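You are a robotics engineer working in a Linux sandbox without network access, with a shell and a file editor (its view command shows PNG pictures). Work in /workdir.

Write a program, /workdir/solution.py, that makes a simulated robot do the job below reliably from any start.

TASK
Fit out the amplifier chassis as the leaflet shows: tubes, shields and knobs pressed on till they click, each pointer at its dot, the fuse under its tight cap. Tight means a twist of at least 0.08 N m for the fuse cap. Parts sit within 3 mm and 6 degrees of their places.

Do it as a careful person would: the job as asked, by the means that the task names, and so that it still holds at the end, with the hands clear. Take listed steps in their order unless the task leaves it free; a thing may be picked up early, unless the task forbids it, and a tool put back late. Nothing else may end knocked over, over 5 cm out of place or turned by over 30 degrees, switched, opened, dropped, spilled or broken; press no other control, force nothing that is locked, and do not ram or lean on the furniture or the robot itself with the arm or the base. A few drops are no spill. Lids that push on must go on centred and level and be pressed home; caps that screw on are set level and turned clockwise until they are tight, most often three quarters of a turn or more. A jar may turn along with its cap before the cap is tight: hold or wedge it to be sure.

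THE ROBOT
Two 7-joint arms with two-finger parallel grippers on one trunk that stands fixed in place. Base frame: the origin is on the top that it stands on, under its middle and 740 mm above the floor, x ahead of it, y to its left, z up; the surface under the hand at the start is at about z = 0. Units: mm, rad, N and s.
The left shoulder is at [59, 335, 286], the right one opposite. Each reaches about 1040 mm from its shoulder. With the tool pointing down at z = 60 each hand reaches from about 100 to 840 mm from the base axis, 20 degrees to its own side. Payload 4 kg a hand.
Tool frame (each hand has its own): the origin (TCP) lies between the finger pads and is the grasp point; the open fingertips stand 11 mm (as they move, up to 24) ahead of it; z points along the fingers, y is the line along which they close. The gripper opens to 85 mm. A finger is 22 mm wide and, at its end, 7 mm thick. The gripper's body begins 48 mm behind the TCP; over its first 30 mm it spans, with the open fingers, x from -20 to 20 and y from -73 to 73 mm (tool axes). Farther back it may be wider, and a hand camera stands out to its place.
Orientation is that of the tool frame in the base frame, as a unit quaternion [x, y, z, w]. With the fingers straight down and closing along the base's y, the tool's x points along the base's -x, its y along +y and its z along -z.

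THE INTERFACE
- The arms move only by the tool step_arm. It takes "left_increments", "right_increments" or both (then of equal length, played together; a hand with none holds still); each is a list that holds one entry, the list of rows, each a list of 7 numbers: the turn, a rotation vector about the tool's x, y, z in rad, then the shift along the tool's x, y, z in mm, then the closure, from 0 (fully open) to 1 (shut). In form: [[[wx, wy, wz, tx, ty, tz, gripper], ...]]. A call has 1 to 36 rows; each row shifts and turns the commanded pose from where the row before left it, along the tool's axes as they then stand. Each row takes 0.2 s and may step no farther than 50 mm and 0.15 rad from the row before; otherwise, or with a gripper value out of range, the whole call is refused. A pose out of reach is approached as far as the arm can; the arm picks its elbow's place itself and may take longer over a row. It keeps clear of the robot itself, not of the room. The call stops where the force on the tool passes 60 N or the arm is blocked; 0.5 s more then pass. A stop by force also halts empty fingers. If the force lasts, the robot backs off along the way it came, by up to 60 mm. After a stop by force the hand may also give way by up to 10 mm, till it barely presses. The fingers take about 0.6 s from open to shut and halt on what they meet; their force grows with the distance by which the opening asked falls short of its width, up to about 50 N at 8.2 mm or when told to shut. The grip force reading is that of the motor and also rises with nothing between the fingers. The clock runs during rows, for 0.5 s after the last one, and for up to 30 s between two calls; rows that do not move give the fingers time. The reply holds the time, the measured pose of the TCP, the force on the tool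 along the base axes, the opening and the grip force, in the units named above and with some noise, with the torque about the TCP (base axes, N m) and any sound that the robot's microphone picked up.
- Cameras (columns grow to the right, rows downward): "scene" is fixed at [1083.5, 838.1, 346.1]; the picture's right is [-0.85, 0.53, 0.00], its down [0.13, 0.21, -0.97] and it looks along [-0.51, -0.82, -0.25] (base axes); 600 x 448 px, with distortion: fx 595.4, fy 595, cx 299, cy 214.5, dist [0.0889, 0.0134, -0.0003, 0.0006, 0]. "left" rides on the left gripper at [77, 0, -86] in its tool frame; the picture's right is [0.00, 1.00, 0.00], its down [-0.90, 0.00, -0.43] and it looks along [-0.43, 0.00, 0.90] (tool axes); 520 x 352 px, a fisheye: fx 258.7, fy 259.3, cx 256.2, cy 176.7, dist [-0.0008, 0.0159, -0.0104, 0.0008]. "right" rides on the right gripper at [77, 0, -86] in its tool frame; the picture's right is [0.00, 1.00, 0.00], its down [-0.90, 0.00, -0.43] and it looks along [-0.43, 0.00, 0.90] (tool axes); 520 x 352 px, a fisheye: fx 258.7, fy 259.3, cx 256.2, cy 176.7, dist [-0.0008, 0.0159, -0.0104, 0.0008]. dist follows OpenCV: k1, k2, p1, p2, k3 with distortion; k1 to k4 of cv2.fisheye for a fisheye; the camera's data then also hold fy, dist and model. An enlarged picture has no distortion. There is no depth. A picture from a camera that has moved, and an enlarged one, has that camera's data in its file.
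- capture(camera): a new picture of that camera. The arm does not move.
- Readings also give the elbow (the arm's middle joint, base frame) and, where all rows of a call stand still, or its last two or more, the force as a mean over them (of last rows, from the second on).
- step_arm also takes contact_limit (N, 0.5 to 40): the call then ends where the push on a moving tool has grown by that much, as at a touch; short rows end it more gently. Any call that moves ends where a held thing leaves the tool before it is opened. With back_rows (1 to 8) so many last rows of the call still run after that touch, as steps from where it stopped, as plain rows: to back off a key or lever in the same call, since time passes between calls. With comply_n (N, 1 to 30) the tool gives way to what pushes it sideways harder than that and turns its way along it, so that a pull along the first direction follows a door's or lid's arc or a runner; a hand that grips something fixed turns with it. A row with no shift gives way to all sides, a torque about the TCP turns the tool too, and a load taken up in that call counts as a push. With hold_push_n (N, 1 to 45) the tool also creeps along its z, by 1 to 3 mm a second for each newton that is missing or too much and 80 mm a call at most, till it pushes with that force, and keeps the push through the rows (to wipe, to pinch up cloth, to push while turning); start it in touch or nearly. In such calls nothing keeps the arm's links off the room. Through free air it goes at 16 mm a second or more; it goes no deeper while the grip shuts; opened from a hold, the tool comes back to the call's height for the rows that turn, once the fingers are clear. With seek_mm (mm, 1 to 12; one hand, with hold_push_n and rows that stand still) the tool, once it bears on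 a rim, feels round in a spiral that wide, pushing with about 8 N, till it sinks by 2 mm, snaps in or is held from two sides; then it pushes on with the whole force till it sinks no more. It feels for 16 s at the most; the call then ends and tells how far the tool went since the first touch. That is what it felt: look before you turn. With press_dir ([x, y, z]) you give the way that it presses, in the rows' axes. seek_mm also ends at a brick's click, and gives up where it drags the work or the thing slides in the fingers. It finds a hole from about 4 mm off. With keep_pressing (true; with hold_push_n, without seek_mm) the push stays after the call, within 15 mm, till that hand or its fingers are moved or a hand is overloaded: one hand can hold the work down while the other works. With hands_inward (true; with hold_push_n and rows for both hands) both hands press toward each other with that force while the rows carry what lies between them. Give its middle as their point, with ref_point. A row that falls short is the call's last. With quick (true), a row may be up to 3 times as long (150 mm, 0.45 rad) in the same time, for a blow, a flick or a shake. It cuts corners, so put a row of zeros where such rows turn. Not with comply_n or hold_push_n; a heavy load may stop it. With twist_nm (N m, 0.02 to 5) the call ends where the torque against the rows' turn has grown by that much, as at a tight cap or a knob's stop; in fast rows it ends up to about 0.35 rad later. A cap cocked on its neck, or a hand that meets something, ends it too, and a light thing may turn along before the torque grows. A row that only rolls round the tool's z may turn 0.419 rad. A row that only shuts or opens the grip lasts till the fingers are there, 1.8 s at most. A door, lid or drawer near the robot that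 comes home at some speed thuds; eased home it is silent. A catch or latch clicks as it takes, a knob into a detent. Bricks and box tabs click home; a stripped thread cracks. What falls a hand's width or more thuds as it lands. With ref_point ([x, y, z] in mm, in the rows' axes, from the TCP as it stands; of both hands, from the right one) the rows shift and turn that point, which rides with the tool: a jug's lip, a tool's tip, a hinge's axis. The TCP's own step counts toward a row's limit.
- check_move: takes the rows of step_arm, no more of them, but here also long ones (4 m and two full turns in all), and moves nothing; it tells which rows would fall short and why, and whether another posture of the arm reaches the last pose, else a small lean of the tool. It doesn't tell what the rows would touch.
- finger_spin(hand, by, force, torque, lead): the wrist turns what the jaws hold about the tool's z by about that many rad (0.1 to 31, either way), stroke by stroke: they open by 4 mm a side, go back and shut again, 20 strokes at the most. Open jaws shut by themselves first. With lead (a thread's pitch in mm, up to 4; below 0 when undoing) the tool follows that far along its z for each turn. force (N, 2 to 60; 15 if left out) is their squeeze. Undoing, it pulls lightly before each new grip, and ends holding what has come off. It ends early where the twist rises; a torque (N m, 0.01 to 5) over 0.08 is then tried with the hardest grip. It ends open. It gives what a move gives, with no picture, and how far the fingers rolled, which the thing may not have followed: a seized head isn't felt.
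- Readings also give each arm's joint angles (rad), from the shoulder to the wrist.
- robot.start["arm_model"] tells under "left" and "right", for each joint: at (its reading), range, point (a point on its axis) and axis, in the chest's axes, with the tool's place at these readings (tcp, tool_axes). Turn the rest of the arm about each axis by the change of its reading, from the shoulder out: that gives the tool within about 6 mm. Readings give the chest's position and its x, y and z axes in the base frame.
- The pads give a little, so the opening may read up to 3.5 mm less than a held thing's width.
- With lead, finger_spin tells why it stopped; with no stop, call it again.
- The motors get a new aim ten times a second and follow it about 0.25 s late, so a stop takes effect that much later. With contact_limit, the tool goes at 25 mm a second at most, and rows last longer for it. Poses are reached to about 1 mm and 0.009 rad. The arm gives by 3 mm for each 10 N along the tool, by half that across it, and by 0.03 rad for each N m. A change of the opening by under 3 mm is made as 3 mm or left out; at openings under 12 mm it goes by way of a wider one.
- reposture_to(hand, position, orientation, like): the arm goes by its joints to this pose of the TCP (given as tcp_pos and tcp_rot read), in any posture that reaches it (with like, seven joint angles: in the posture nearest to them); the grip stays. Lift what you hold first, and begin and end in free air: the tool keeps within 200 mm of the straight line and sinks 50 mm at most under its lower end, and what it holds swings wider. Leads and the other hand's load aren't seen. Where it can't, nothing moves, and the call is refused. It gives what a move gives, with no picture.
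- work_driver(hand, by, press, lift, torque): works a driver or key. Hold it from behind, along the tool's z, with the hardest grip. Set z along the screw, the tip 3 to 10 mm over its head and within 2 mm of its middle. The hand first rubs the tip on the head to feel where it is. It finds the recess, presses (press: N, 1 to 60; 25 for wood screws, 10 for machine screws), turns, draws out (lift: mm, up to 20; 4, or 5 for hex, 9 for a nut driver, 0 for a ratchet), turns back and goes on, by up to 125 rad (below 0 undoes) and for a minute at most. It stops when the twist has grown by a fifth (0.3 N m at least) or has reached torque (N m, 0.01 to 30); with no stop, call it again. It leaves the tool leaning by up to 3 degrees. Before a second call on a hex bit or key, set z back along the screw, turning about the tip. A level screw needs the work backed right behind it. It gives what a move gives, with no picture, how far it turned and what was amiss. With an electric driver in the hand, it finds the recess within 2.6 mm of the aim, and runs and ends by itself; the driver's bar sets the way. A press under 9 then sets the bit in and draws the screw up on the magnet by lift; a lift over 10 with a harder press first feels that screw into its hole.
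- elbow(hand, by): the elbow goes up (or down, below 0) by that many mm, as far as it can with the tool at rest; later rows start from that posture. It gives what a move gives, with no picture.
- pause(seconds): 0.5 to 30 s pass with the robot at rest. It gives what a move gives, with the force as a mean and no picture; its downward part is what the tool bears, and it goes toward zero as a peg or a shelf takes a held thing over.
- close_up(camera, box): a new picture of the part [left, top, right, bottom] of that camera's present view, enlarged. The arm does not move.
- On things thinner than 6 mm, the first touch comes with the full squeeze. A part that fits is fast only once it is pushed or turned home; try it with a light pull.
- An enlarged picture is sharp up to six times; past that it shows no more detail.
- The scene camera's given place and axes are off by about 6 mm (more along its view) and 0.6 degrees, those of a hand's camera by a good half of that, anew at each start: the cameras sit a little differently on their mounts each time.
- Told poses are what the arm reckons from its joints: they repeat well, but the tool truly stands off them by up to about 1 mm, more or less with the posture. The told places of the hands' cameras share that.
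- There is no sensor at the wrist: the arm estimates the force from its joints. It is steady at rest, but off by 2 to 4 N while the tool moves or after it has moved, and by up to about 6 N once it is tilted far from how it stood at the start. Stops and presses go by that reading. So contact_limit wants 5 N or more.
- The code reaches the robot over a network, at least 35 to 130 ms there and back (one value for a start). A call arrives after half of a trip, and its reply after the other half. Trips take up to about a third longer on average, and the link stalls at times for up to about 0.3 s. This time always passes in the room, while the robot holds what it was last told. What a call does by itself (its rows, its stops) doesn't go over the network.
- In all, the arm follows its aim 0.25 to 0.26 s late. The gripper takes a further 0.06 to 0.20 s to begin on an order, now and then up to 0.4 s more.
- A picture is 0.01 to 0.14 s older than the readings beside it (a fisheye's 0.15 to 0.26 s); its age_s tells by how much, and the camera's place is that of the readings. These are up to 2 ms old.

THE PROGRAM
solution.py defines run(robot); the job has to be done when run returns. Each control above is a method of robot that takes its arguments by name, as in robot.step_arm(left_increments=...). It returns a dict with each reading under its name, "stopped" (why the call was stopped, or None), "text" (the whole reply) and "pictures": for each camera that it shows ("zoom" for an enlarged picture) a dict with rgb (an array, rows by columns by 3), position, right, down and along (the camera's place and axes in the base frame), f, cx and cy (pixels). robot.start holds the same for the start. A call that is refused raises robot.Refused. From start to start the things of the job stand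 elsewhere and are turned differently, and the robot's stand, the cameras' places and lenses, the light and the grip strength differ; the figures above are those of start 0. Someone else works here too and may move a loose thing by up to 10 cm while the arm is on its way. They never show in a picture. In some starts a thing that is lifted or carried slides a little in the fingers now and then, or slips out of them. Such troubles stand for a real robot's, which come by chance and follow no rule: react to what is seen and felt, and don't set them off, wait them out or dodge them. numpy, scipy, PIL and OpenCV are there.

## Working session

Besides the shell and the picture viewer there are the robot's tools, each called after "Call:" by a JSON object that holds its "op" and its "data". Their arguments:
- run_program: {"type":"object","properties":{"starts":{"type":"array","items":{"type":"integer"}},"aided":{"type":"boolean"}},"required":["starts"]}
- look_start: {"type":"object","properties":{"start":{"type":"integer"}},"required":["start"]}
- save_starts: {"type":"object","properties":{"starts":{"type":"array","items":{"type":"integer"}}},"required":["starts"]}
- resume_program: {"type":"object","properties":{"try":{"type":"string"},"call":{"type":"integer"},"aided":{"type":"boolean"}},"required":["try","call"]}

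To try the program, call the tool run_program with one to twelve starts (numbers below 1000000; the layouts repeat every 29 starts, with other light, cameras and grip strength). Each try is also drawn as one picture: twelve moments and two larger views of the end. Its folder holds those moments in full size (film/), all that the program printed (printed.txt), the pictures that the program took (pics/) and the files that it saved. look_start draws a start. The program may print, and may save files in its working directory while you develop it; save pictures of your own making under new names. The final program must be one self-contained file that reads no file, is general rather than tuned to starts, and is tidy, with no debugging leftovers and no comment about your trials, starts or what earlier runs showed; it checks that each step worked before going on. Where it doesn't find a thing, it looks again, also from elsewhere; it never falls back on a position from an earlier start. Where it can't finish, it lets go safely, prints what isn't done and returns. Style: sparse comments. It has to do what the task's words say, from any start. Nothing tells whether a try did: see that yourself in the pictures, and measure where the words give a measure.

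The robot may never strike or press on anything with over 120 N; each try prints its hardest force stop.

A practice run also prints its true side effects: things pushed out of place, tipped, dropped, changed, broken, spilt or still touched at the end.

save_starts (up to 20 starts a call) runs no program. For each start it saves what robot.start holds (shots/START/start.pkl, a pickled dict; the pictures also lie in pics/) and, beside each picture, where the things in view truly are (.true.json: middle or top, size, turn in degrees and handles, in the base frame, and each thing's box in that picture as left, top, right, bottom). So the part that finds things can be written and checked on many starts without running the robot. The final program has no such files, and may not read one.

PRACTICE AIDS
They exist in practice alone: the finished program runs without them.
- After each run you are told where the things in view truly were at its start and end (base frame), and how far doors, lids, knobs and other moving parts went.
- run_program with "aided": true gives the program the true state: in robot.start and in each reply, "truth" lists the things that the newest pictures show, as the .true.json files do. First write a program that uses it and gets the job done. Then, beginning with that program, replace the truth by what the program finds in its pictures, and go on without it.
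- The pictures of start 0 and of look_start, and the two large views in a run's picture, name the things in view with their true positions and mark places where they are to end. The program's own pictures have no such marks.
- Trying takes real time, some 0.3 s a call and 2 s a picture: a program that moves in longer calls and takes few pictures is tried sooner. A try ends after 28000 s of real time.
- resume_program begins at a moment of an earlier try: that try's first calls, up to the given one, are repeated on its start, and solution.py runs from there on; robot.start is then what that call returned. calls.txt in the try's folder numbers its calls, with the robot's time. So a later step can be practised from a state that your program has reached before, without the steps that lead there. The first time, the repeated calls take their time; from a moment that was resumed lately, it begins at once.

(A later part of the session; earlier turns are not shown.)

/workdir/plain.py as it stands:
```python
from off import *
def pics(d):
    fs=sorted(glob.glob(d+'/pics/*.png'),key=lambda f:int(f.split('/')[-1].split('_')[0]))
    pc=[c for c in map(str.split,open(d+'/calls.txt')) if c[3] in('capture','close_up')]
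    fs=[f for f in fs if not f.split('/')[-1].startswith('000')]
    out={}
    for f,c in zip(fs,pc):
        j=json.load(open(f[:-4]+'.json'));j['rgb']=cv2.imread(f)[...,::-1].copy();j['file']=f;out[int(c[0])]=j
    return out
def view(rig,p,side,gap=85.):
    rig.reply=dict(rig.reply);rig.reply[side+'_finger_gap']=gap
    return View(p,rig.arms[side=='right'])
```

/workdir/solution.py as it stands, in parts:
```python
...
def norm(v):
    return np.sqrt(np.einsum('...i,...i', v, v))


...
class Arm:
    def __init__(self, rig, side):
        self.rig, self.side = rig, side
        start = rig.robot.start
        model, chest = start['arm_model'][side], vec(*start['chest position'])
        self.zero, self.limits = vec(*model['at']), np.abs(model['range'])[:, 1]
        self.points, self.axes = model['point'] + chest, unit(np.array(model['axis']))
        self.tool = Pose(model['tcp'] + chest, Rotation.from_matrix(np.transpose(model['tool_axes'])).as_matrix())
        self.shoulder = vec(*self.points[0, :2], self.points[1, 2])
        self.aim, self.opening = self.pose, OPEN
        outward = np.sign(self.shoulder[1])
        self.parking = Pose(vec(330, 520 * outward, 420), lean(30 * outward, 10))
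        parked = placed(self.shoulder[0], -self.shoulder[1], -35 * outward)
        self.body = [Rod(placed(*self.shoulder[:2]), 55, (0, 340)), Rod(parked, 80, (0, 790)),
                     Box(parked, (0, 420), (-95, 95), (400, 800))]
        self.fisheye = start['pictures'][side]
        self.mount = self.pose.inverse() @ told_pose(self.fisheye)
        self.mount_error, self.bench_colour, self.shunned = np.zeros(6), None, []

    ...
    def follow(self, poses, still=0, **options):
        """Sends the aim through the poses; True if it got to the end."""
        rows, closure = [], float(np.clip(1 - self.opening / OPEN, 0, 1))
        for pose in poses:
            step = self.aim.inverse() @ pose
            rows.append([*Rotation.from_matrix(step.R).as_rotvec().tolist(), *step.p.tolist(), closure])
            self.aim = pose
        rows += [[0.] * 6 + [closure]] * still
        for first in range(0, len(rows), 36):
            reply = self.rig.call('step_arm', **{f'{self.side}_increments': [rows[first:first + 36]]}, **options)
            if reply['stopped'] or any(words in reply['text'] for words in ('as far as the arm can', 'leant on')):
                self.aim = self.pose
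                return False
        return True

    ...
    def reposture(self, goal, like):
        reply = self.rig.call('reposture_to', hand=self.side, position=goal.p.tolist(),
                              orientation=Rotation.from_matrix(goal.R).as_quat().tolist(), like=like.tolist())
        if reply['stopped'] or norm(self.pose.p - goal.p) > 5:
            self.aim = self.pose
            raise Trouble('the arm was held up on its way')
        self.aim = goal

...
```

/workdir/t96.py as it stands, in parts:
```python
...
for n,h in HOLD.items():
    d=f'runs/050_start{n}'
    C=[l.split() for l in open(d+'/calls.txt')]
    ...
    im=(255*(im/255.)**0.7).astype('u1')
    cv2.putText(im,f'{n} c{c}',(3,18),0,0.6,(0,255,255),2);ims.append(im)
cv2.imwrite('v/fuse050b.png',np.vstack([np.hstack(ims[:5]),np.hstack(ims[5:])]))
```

View /workdir/v/fuse050b.png

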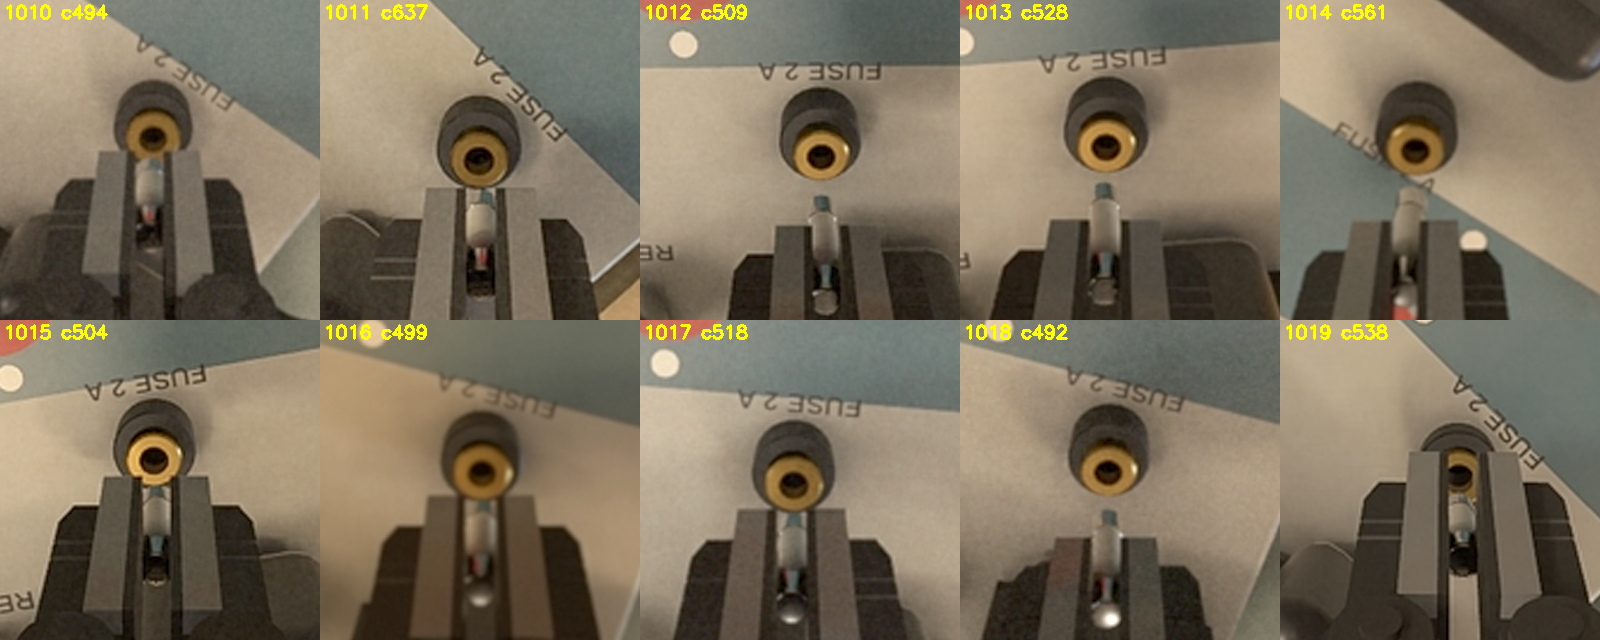

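View /workdir/v/retries050.png

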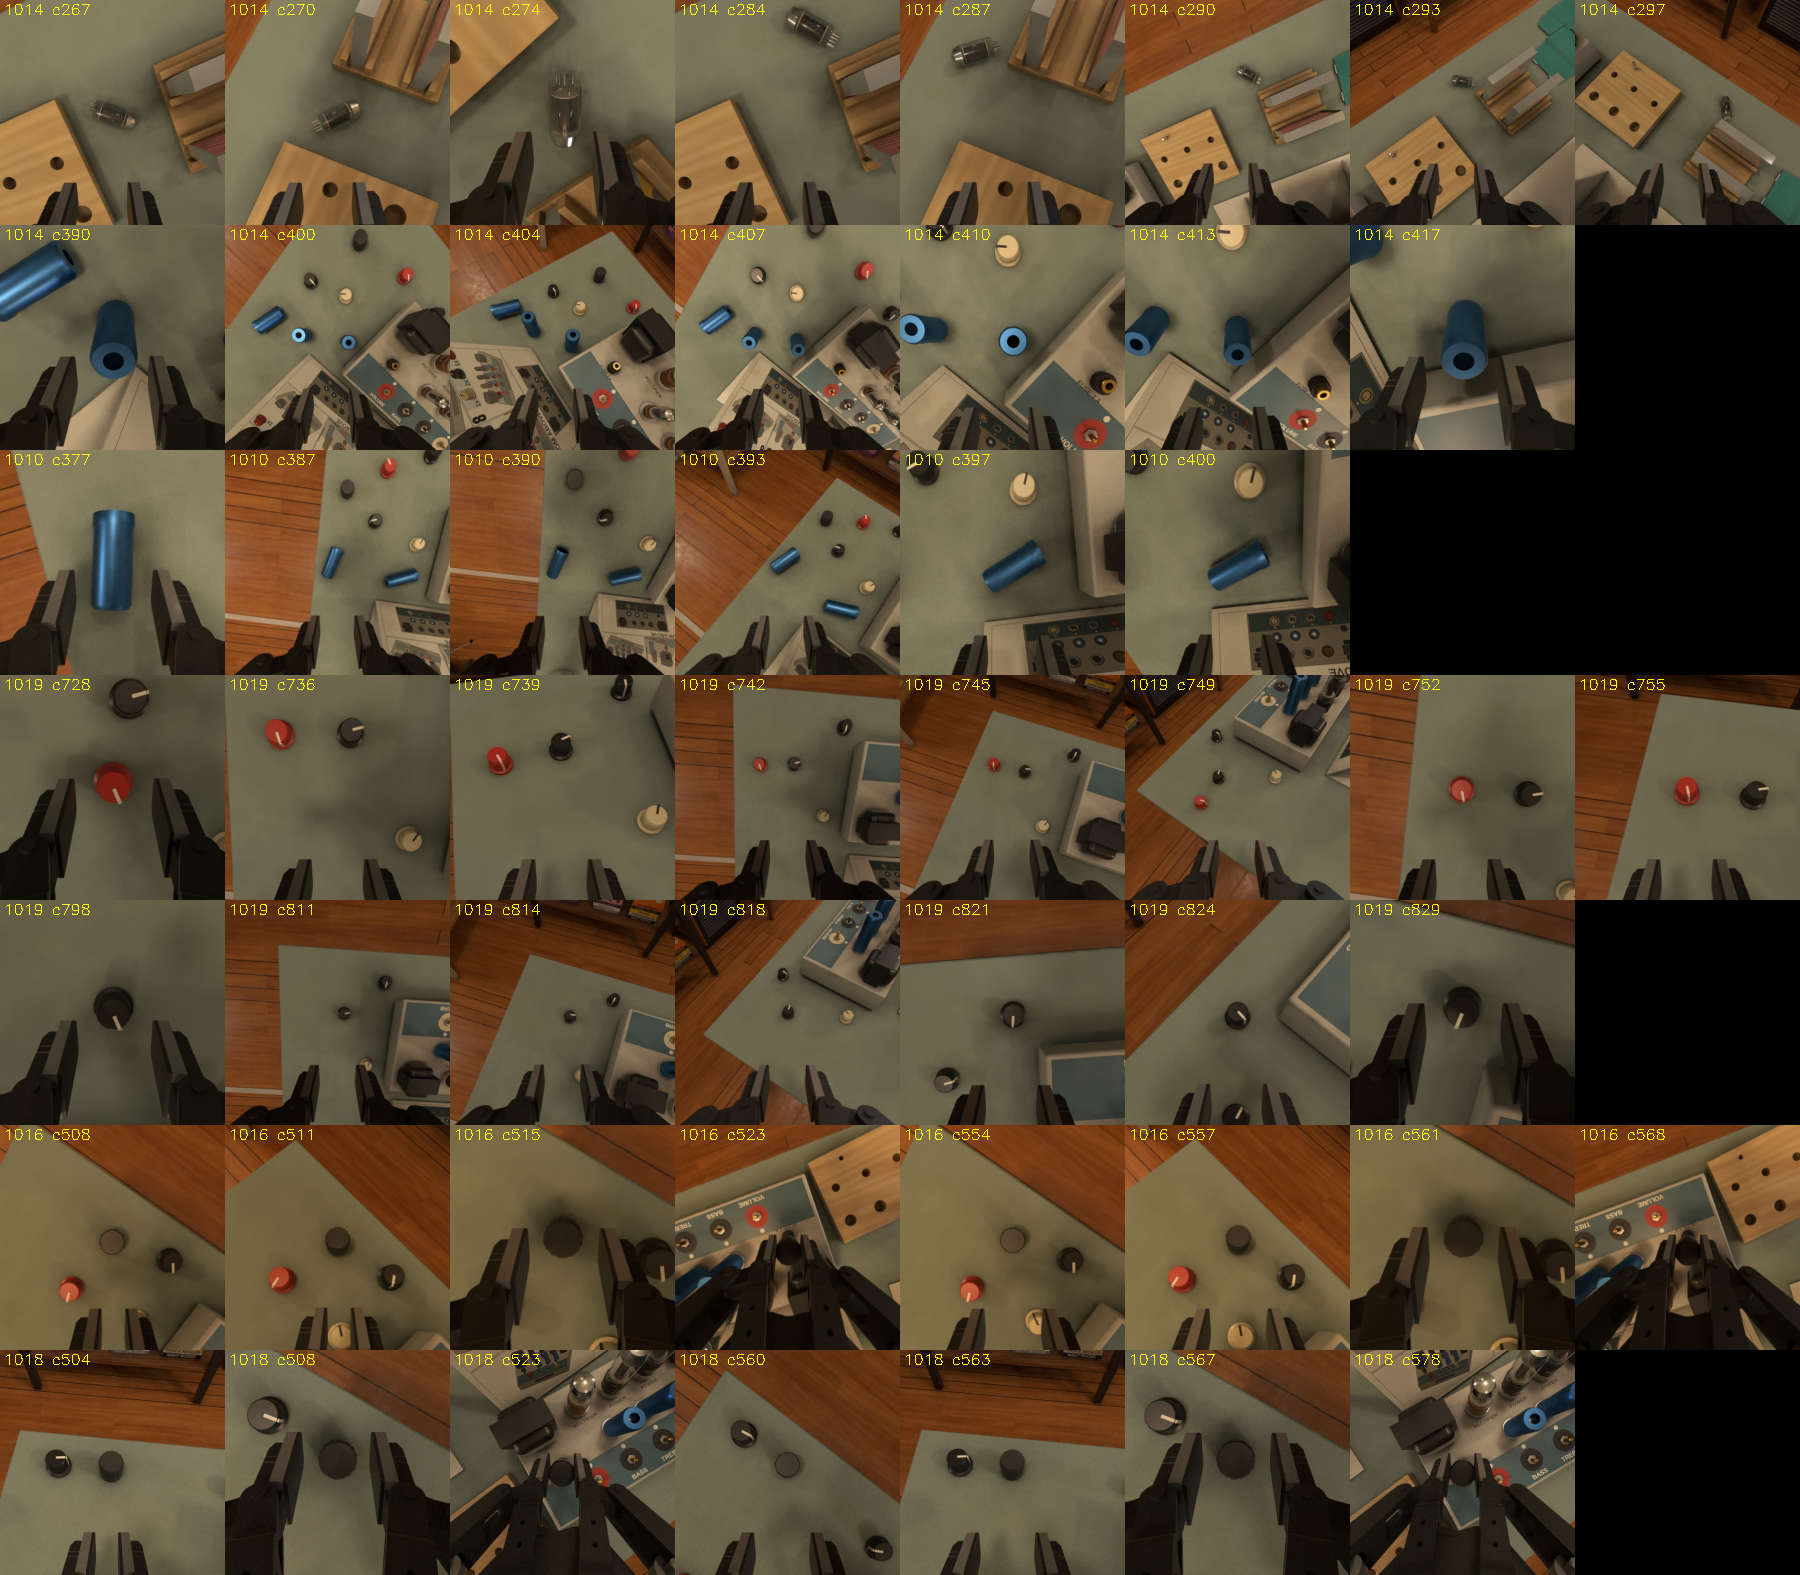

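```bash
cd /workdir; export OMP_NUM_THREADS=1 OPENBLAS_NUM_THREADS=1; python3 - <<'E'
from plain import *
import re
HOLD={1010:(641,-114),1011:(686,-125),1012:(675,355),1013:(655,332),1014:(548,645),1015:(662,-105),1016:(646,334),1017:(706,-76),1018:(573,395),1019:(712,-55)}
ims=[]
for n,h in HOLD.items():
    d=f'runs/050_start{n}'
    C=[l.split() for l in open(d+'/calls.txt')]
    s=''.join({'step_arm':'s','reposture_to':'R','capture':'C','close_up':'Z'}.get(c[3],'?') for c in C)
    m=max(re.finditer('s+',s),key=lambda m:len(m.group()));P=pics(d)
    c=min((k for k in P if k>m.end()),key=lambda k:norm(np.cross(np.array([*h,60.])-P[k]['position'],P[k]['along'])))
    im=cv2.resize(P[c]['rgb'][...,::-1],(380,380),interpolation=cv2.INTER_AREA);im=(255*(im/255.)**0.7).astype('u1')
    cv2.putText(im,f'{n} c{c}',(3,18),0,0.6,(0,255,255),2);ims.append(im)
cv2.imwrite('v/after050.png',np.vstack([np.hstack(ims[:5]),np.hstack(ims[5:])]))
E
cmp solution.py runs/050_start1019/solution.py && echo same-as-tested; grep -nE "open\(|truth|pickle|imwrite|imread|np\.load|np\.save" solution.py; grep -n "#" solution.py; grep -n "print(" solution.py
```

```text
same-as-tested
31:# ---------------------------------------------------------------- geometry
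155:# ---------------------------------------------------------------- arms
482:# ---------------------------------------------------------------- pictures
701:# ---------------------------------------------------------------- the chassis
702:# Its frame: origin on the bench under the middle of the row of small sockets, x toward the knobs.
786:# ---------------------------------------------------------------- the loose parts
787:# A part's frame: origin under its foot, z along its axis, x along the pointer.
1094:# ---------------------------------------------------------------- the bench and what stands on it
1383:# ---------------------------------------------------------------- planning grasps
1640:# ---------------------------------------------------------------- looking round
1801:# ---------------------------------------------------------------- the job
1152:def draw_footprint(x, y):
2049:                print(f'Trying again: {trouble}.')
2073:                print(f'While withdrawing: {trouble}.')
2083:        print('All parts are fitted.')
2085:        print(f'Stopped: {cause}. Not done: {", ".join(step.kind.name for step in STEPS[done:])}.')
```

View /workdir/v/after050.png

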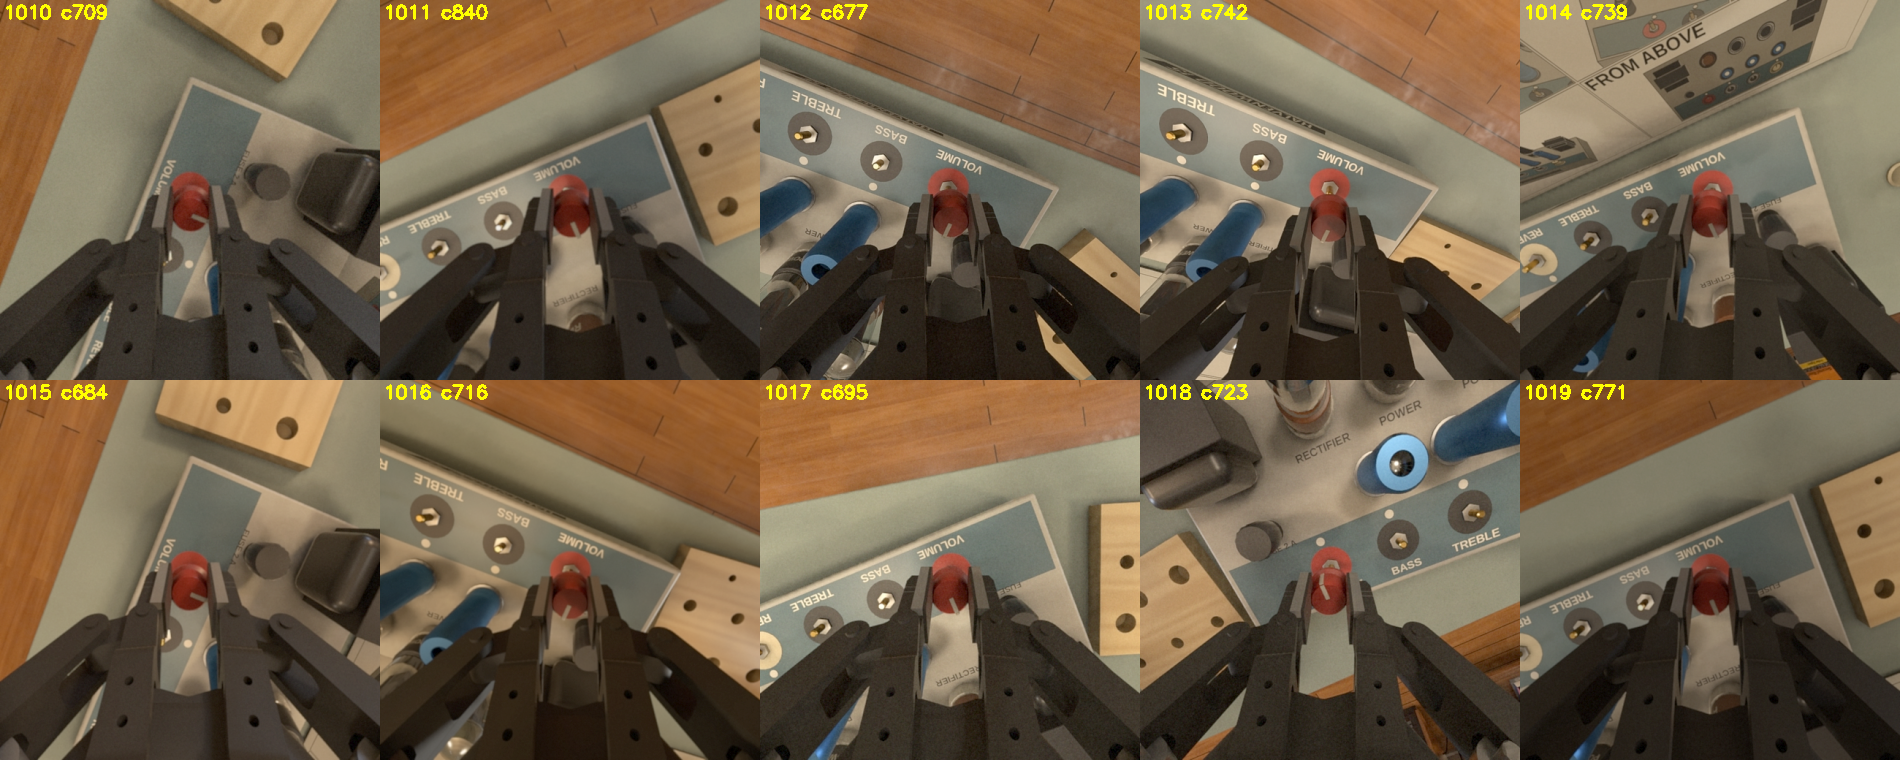

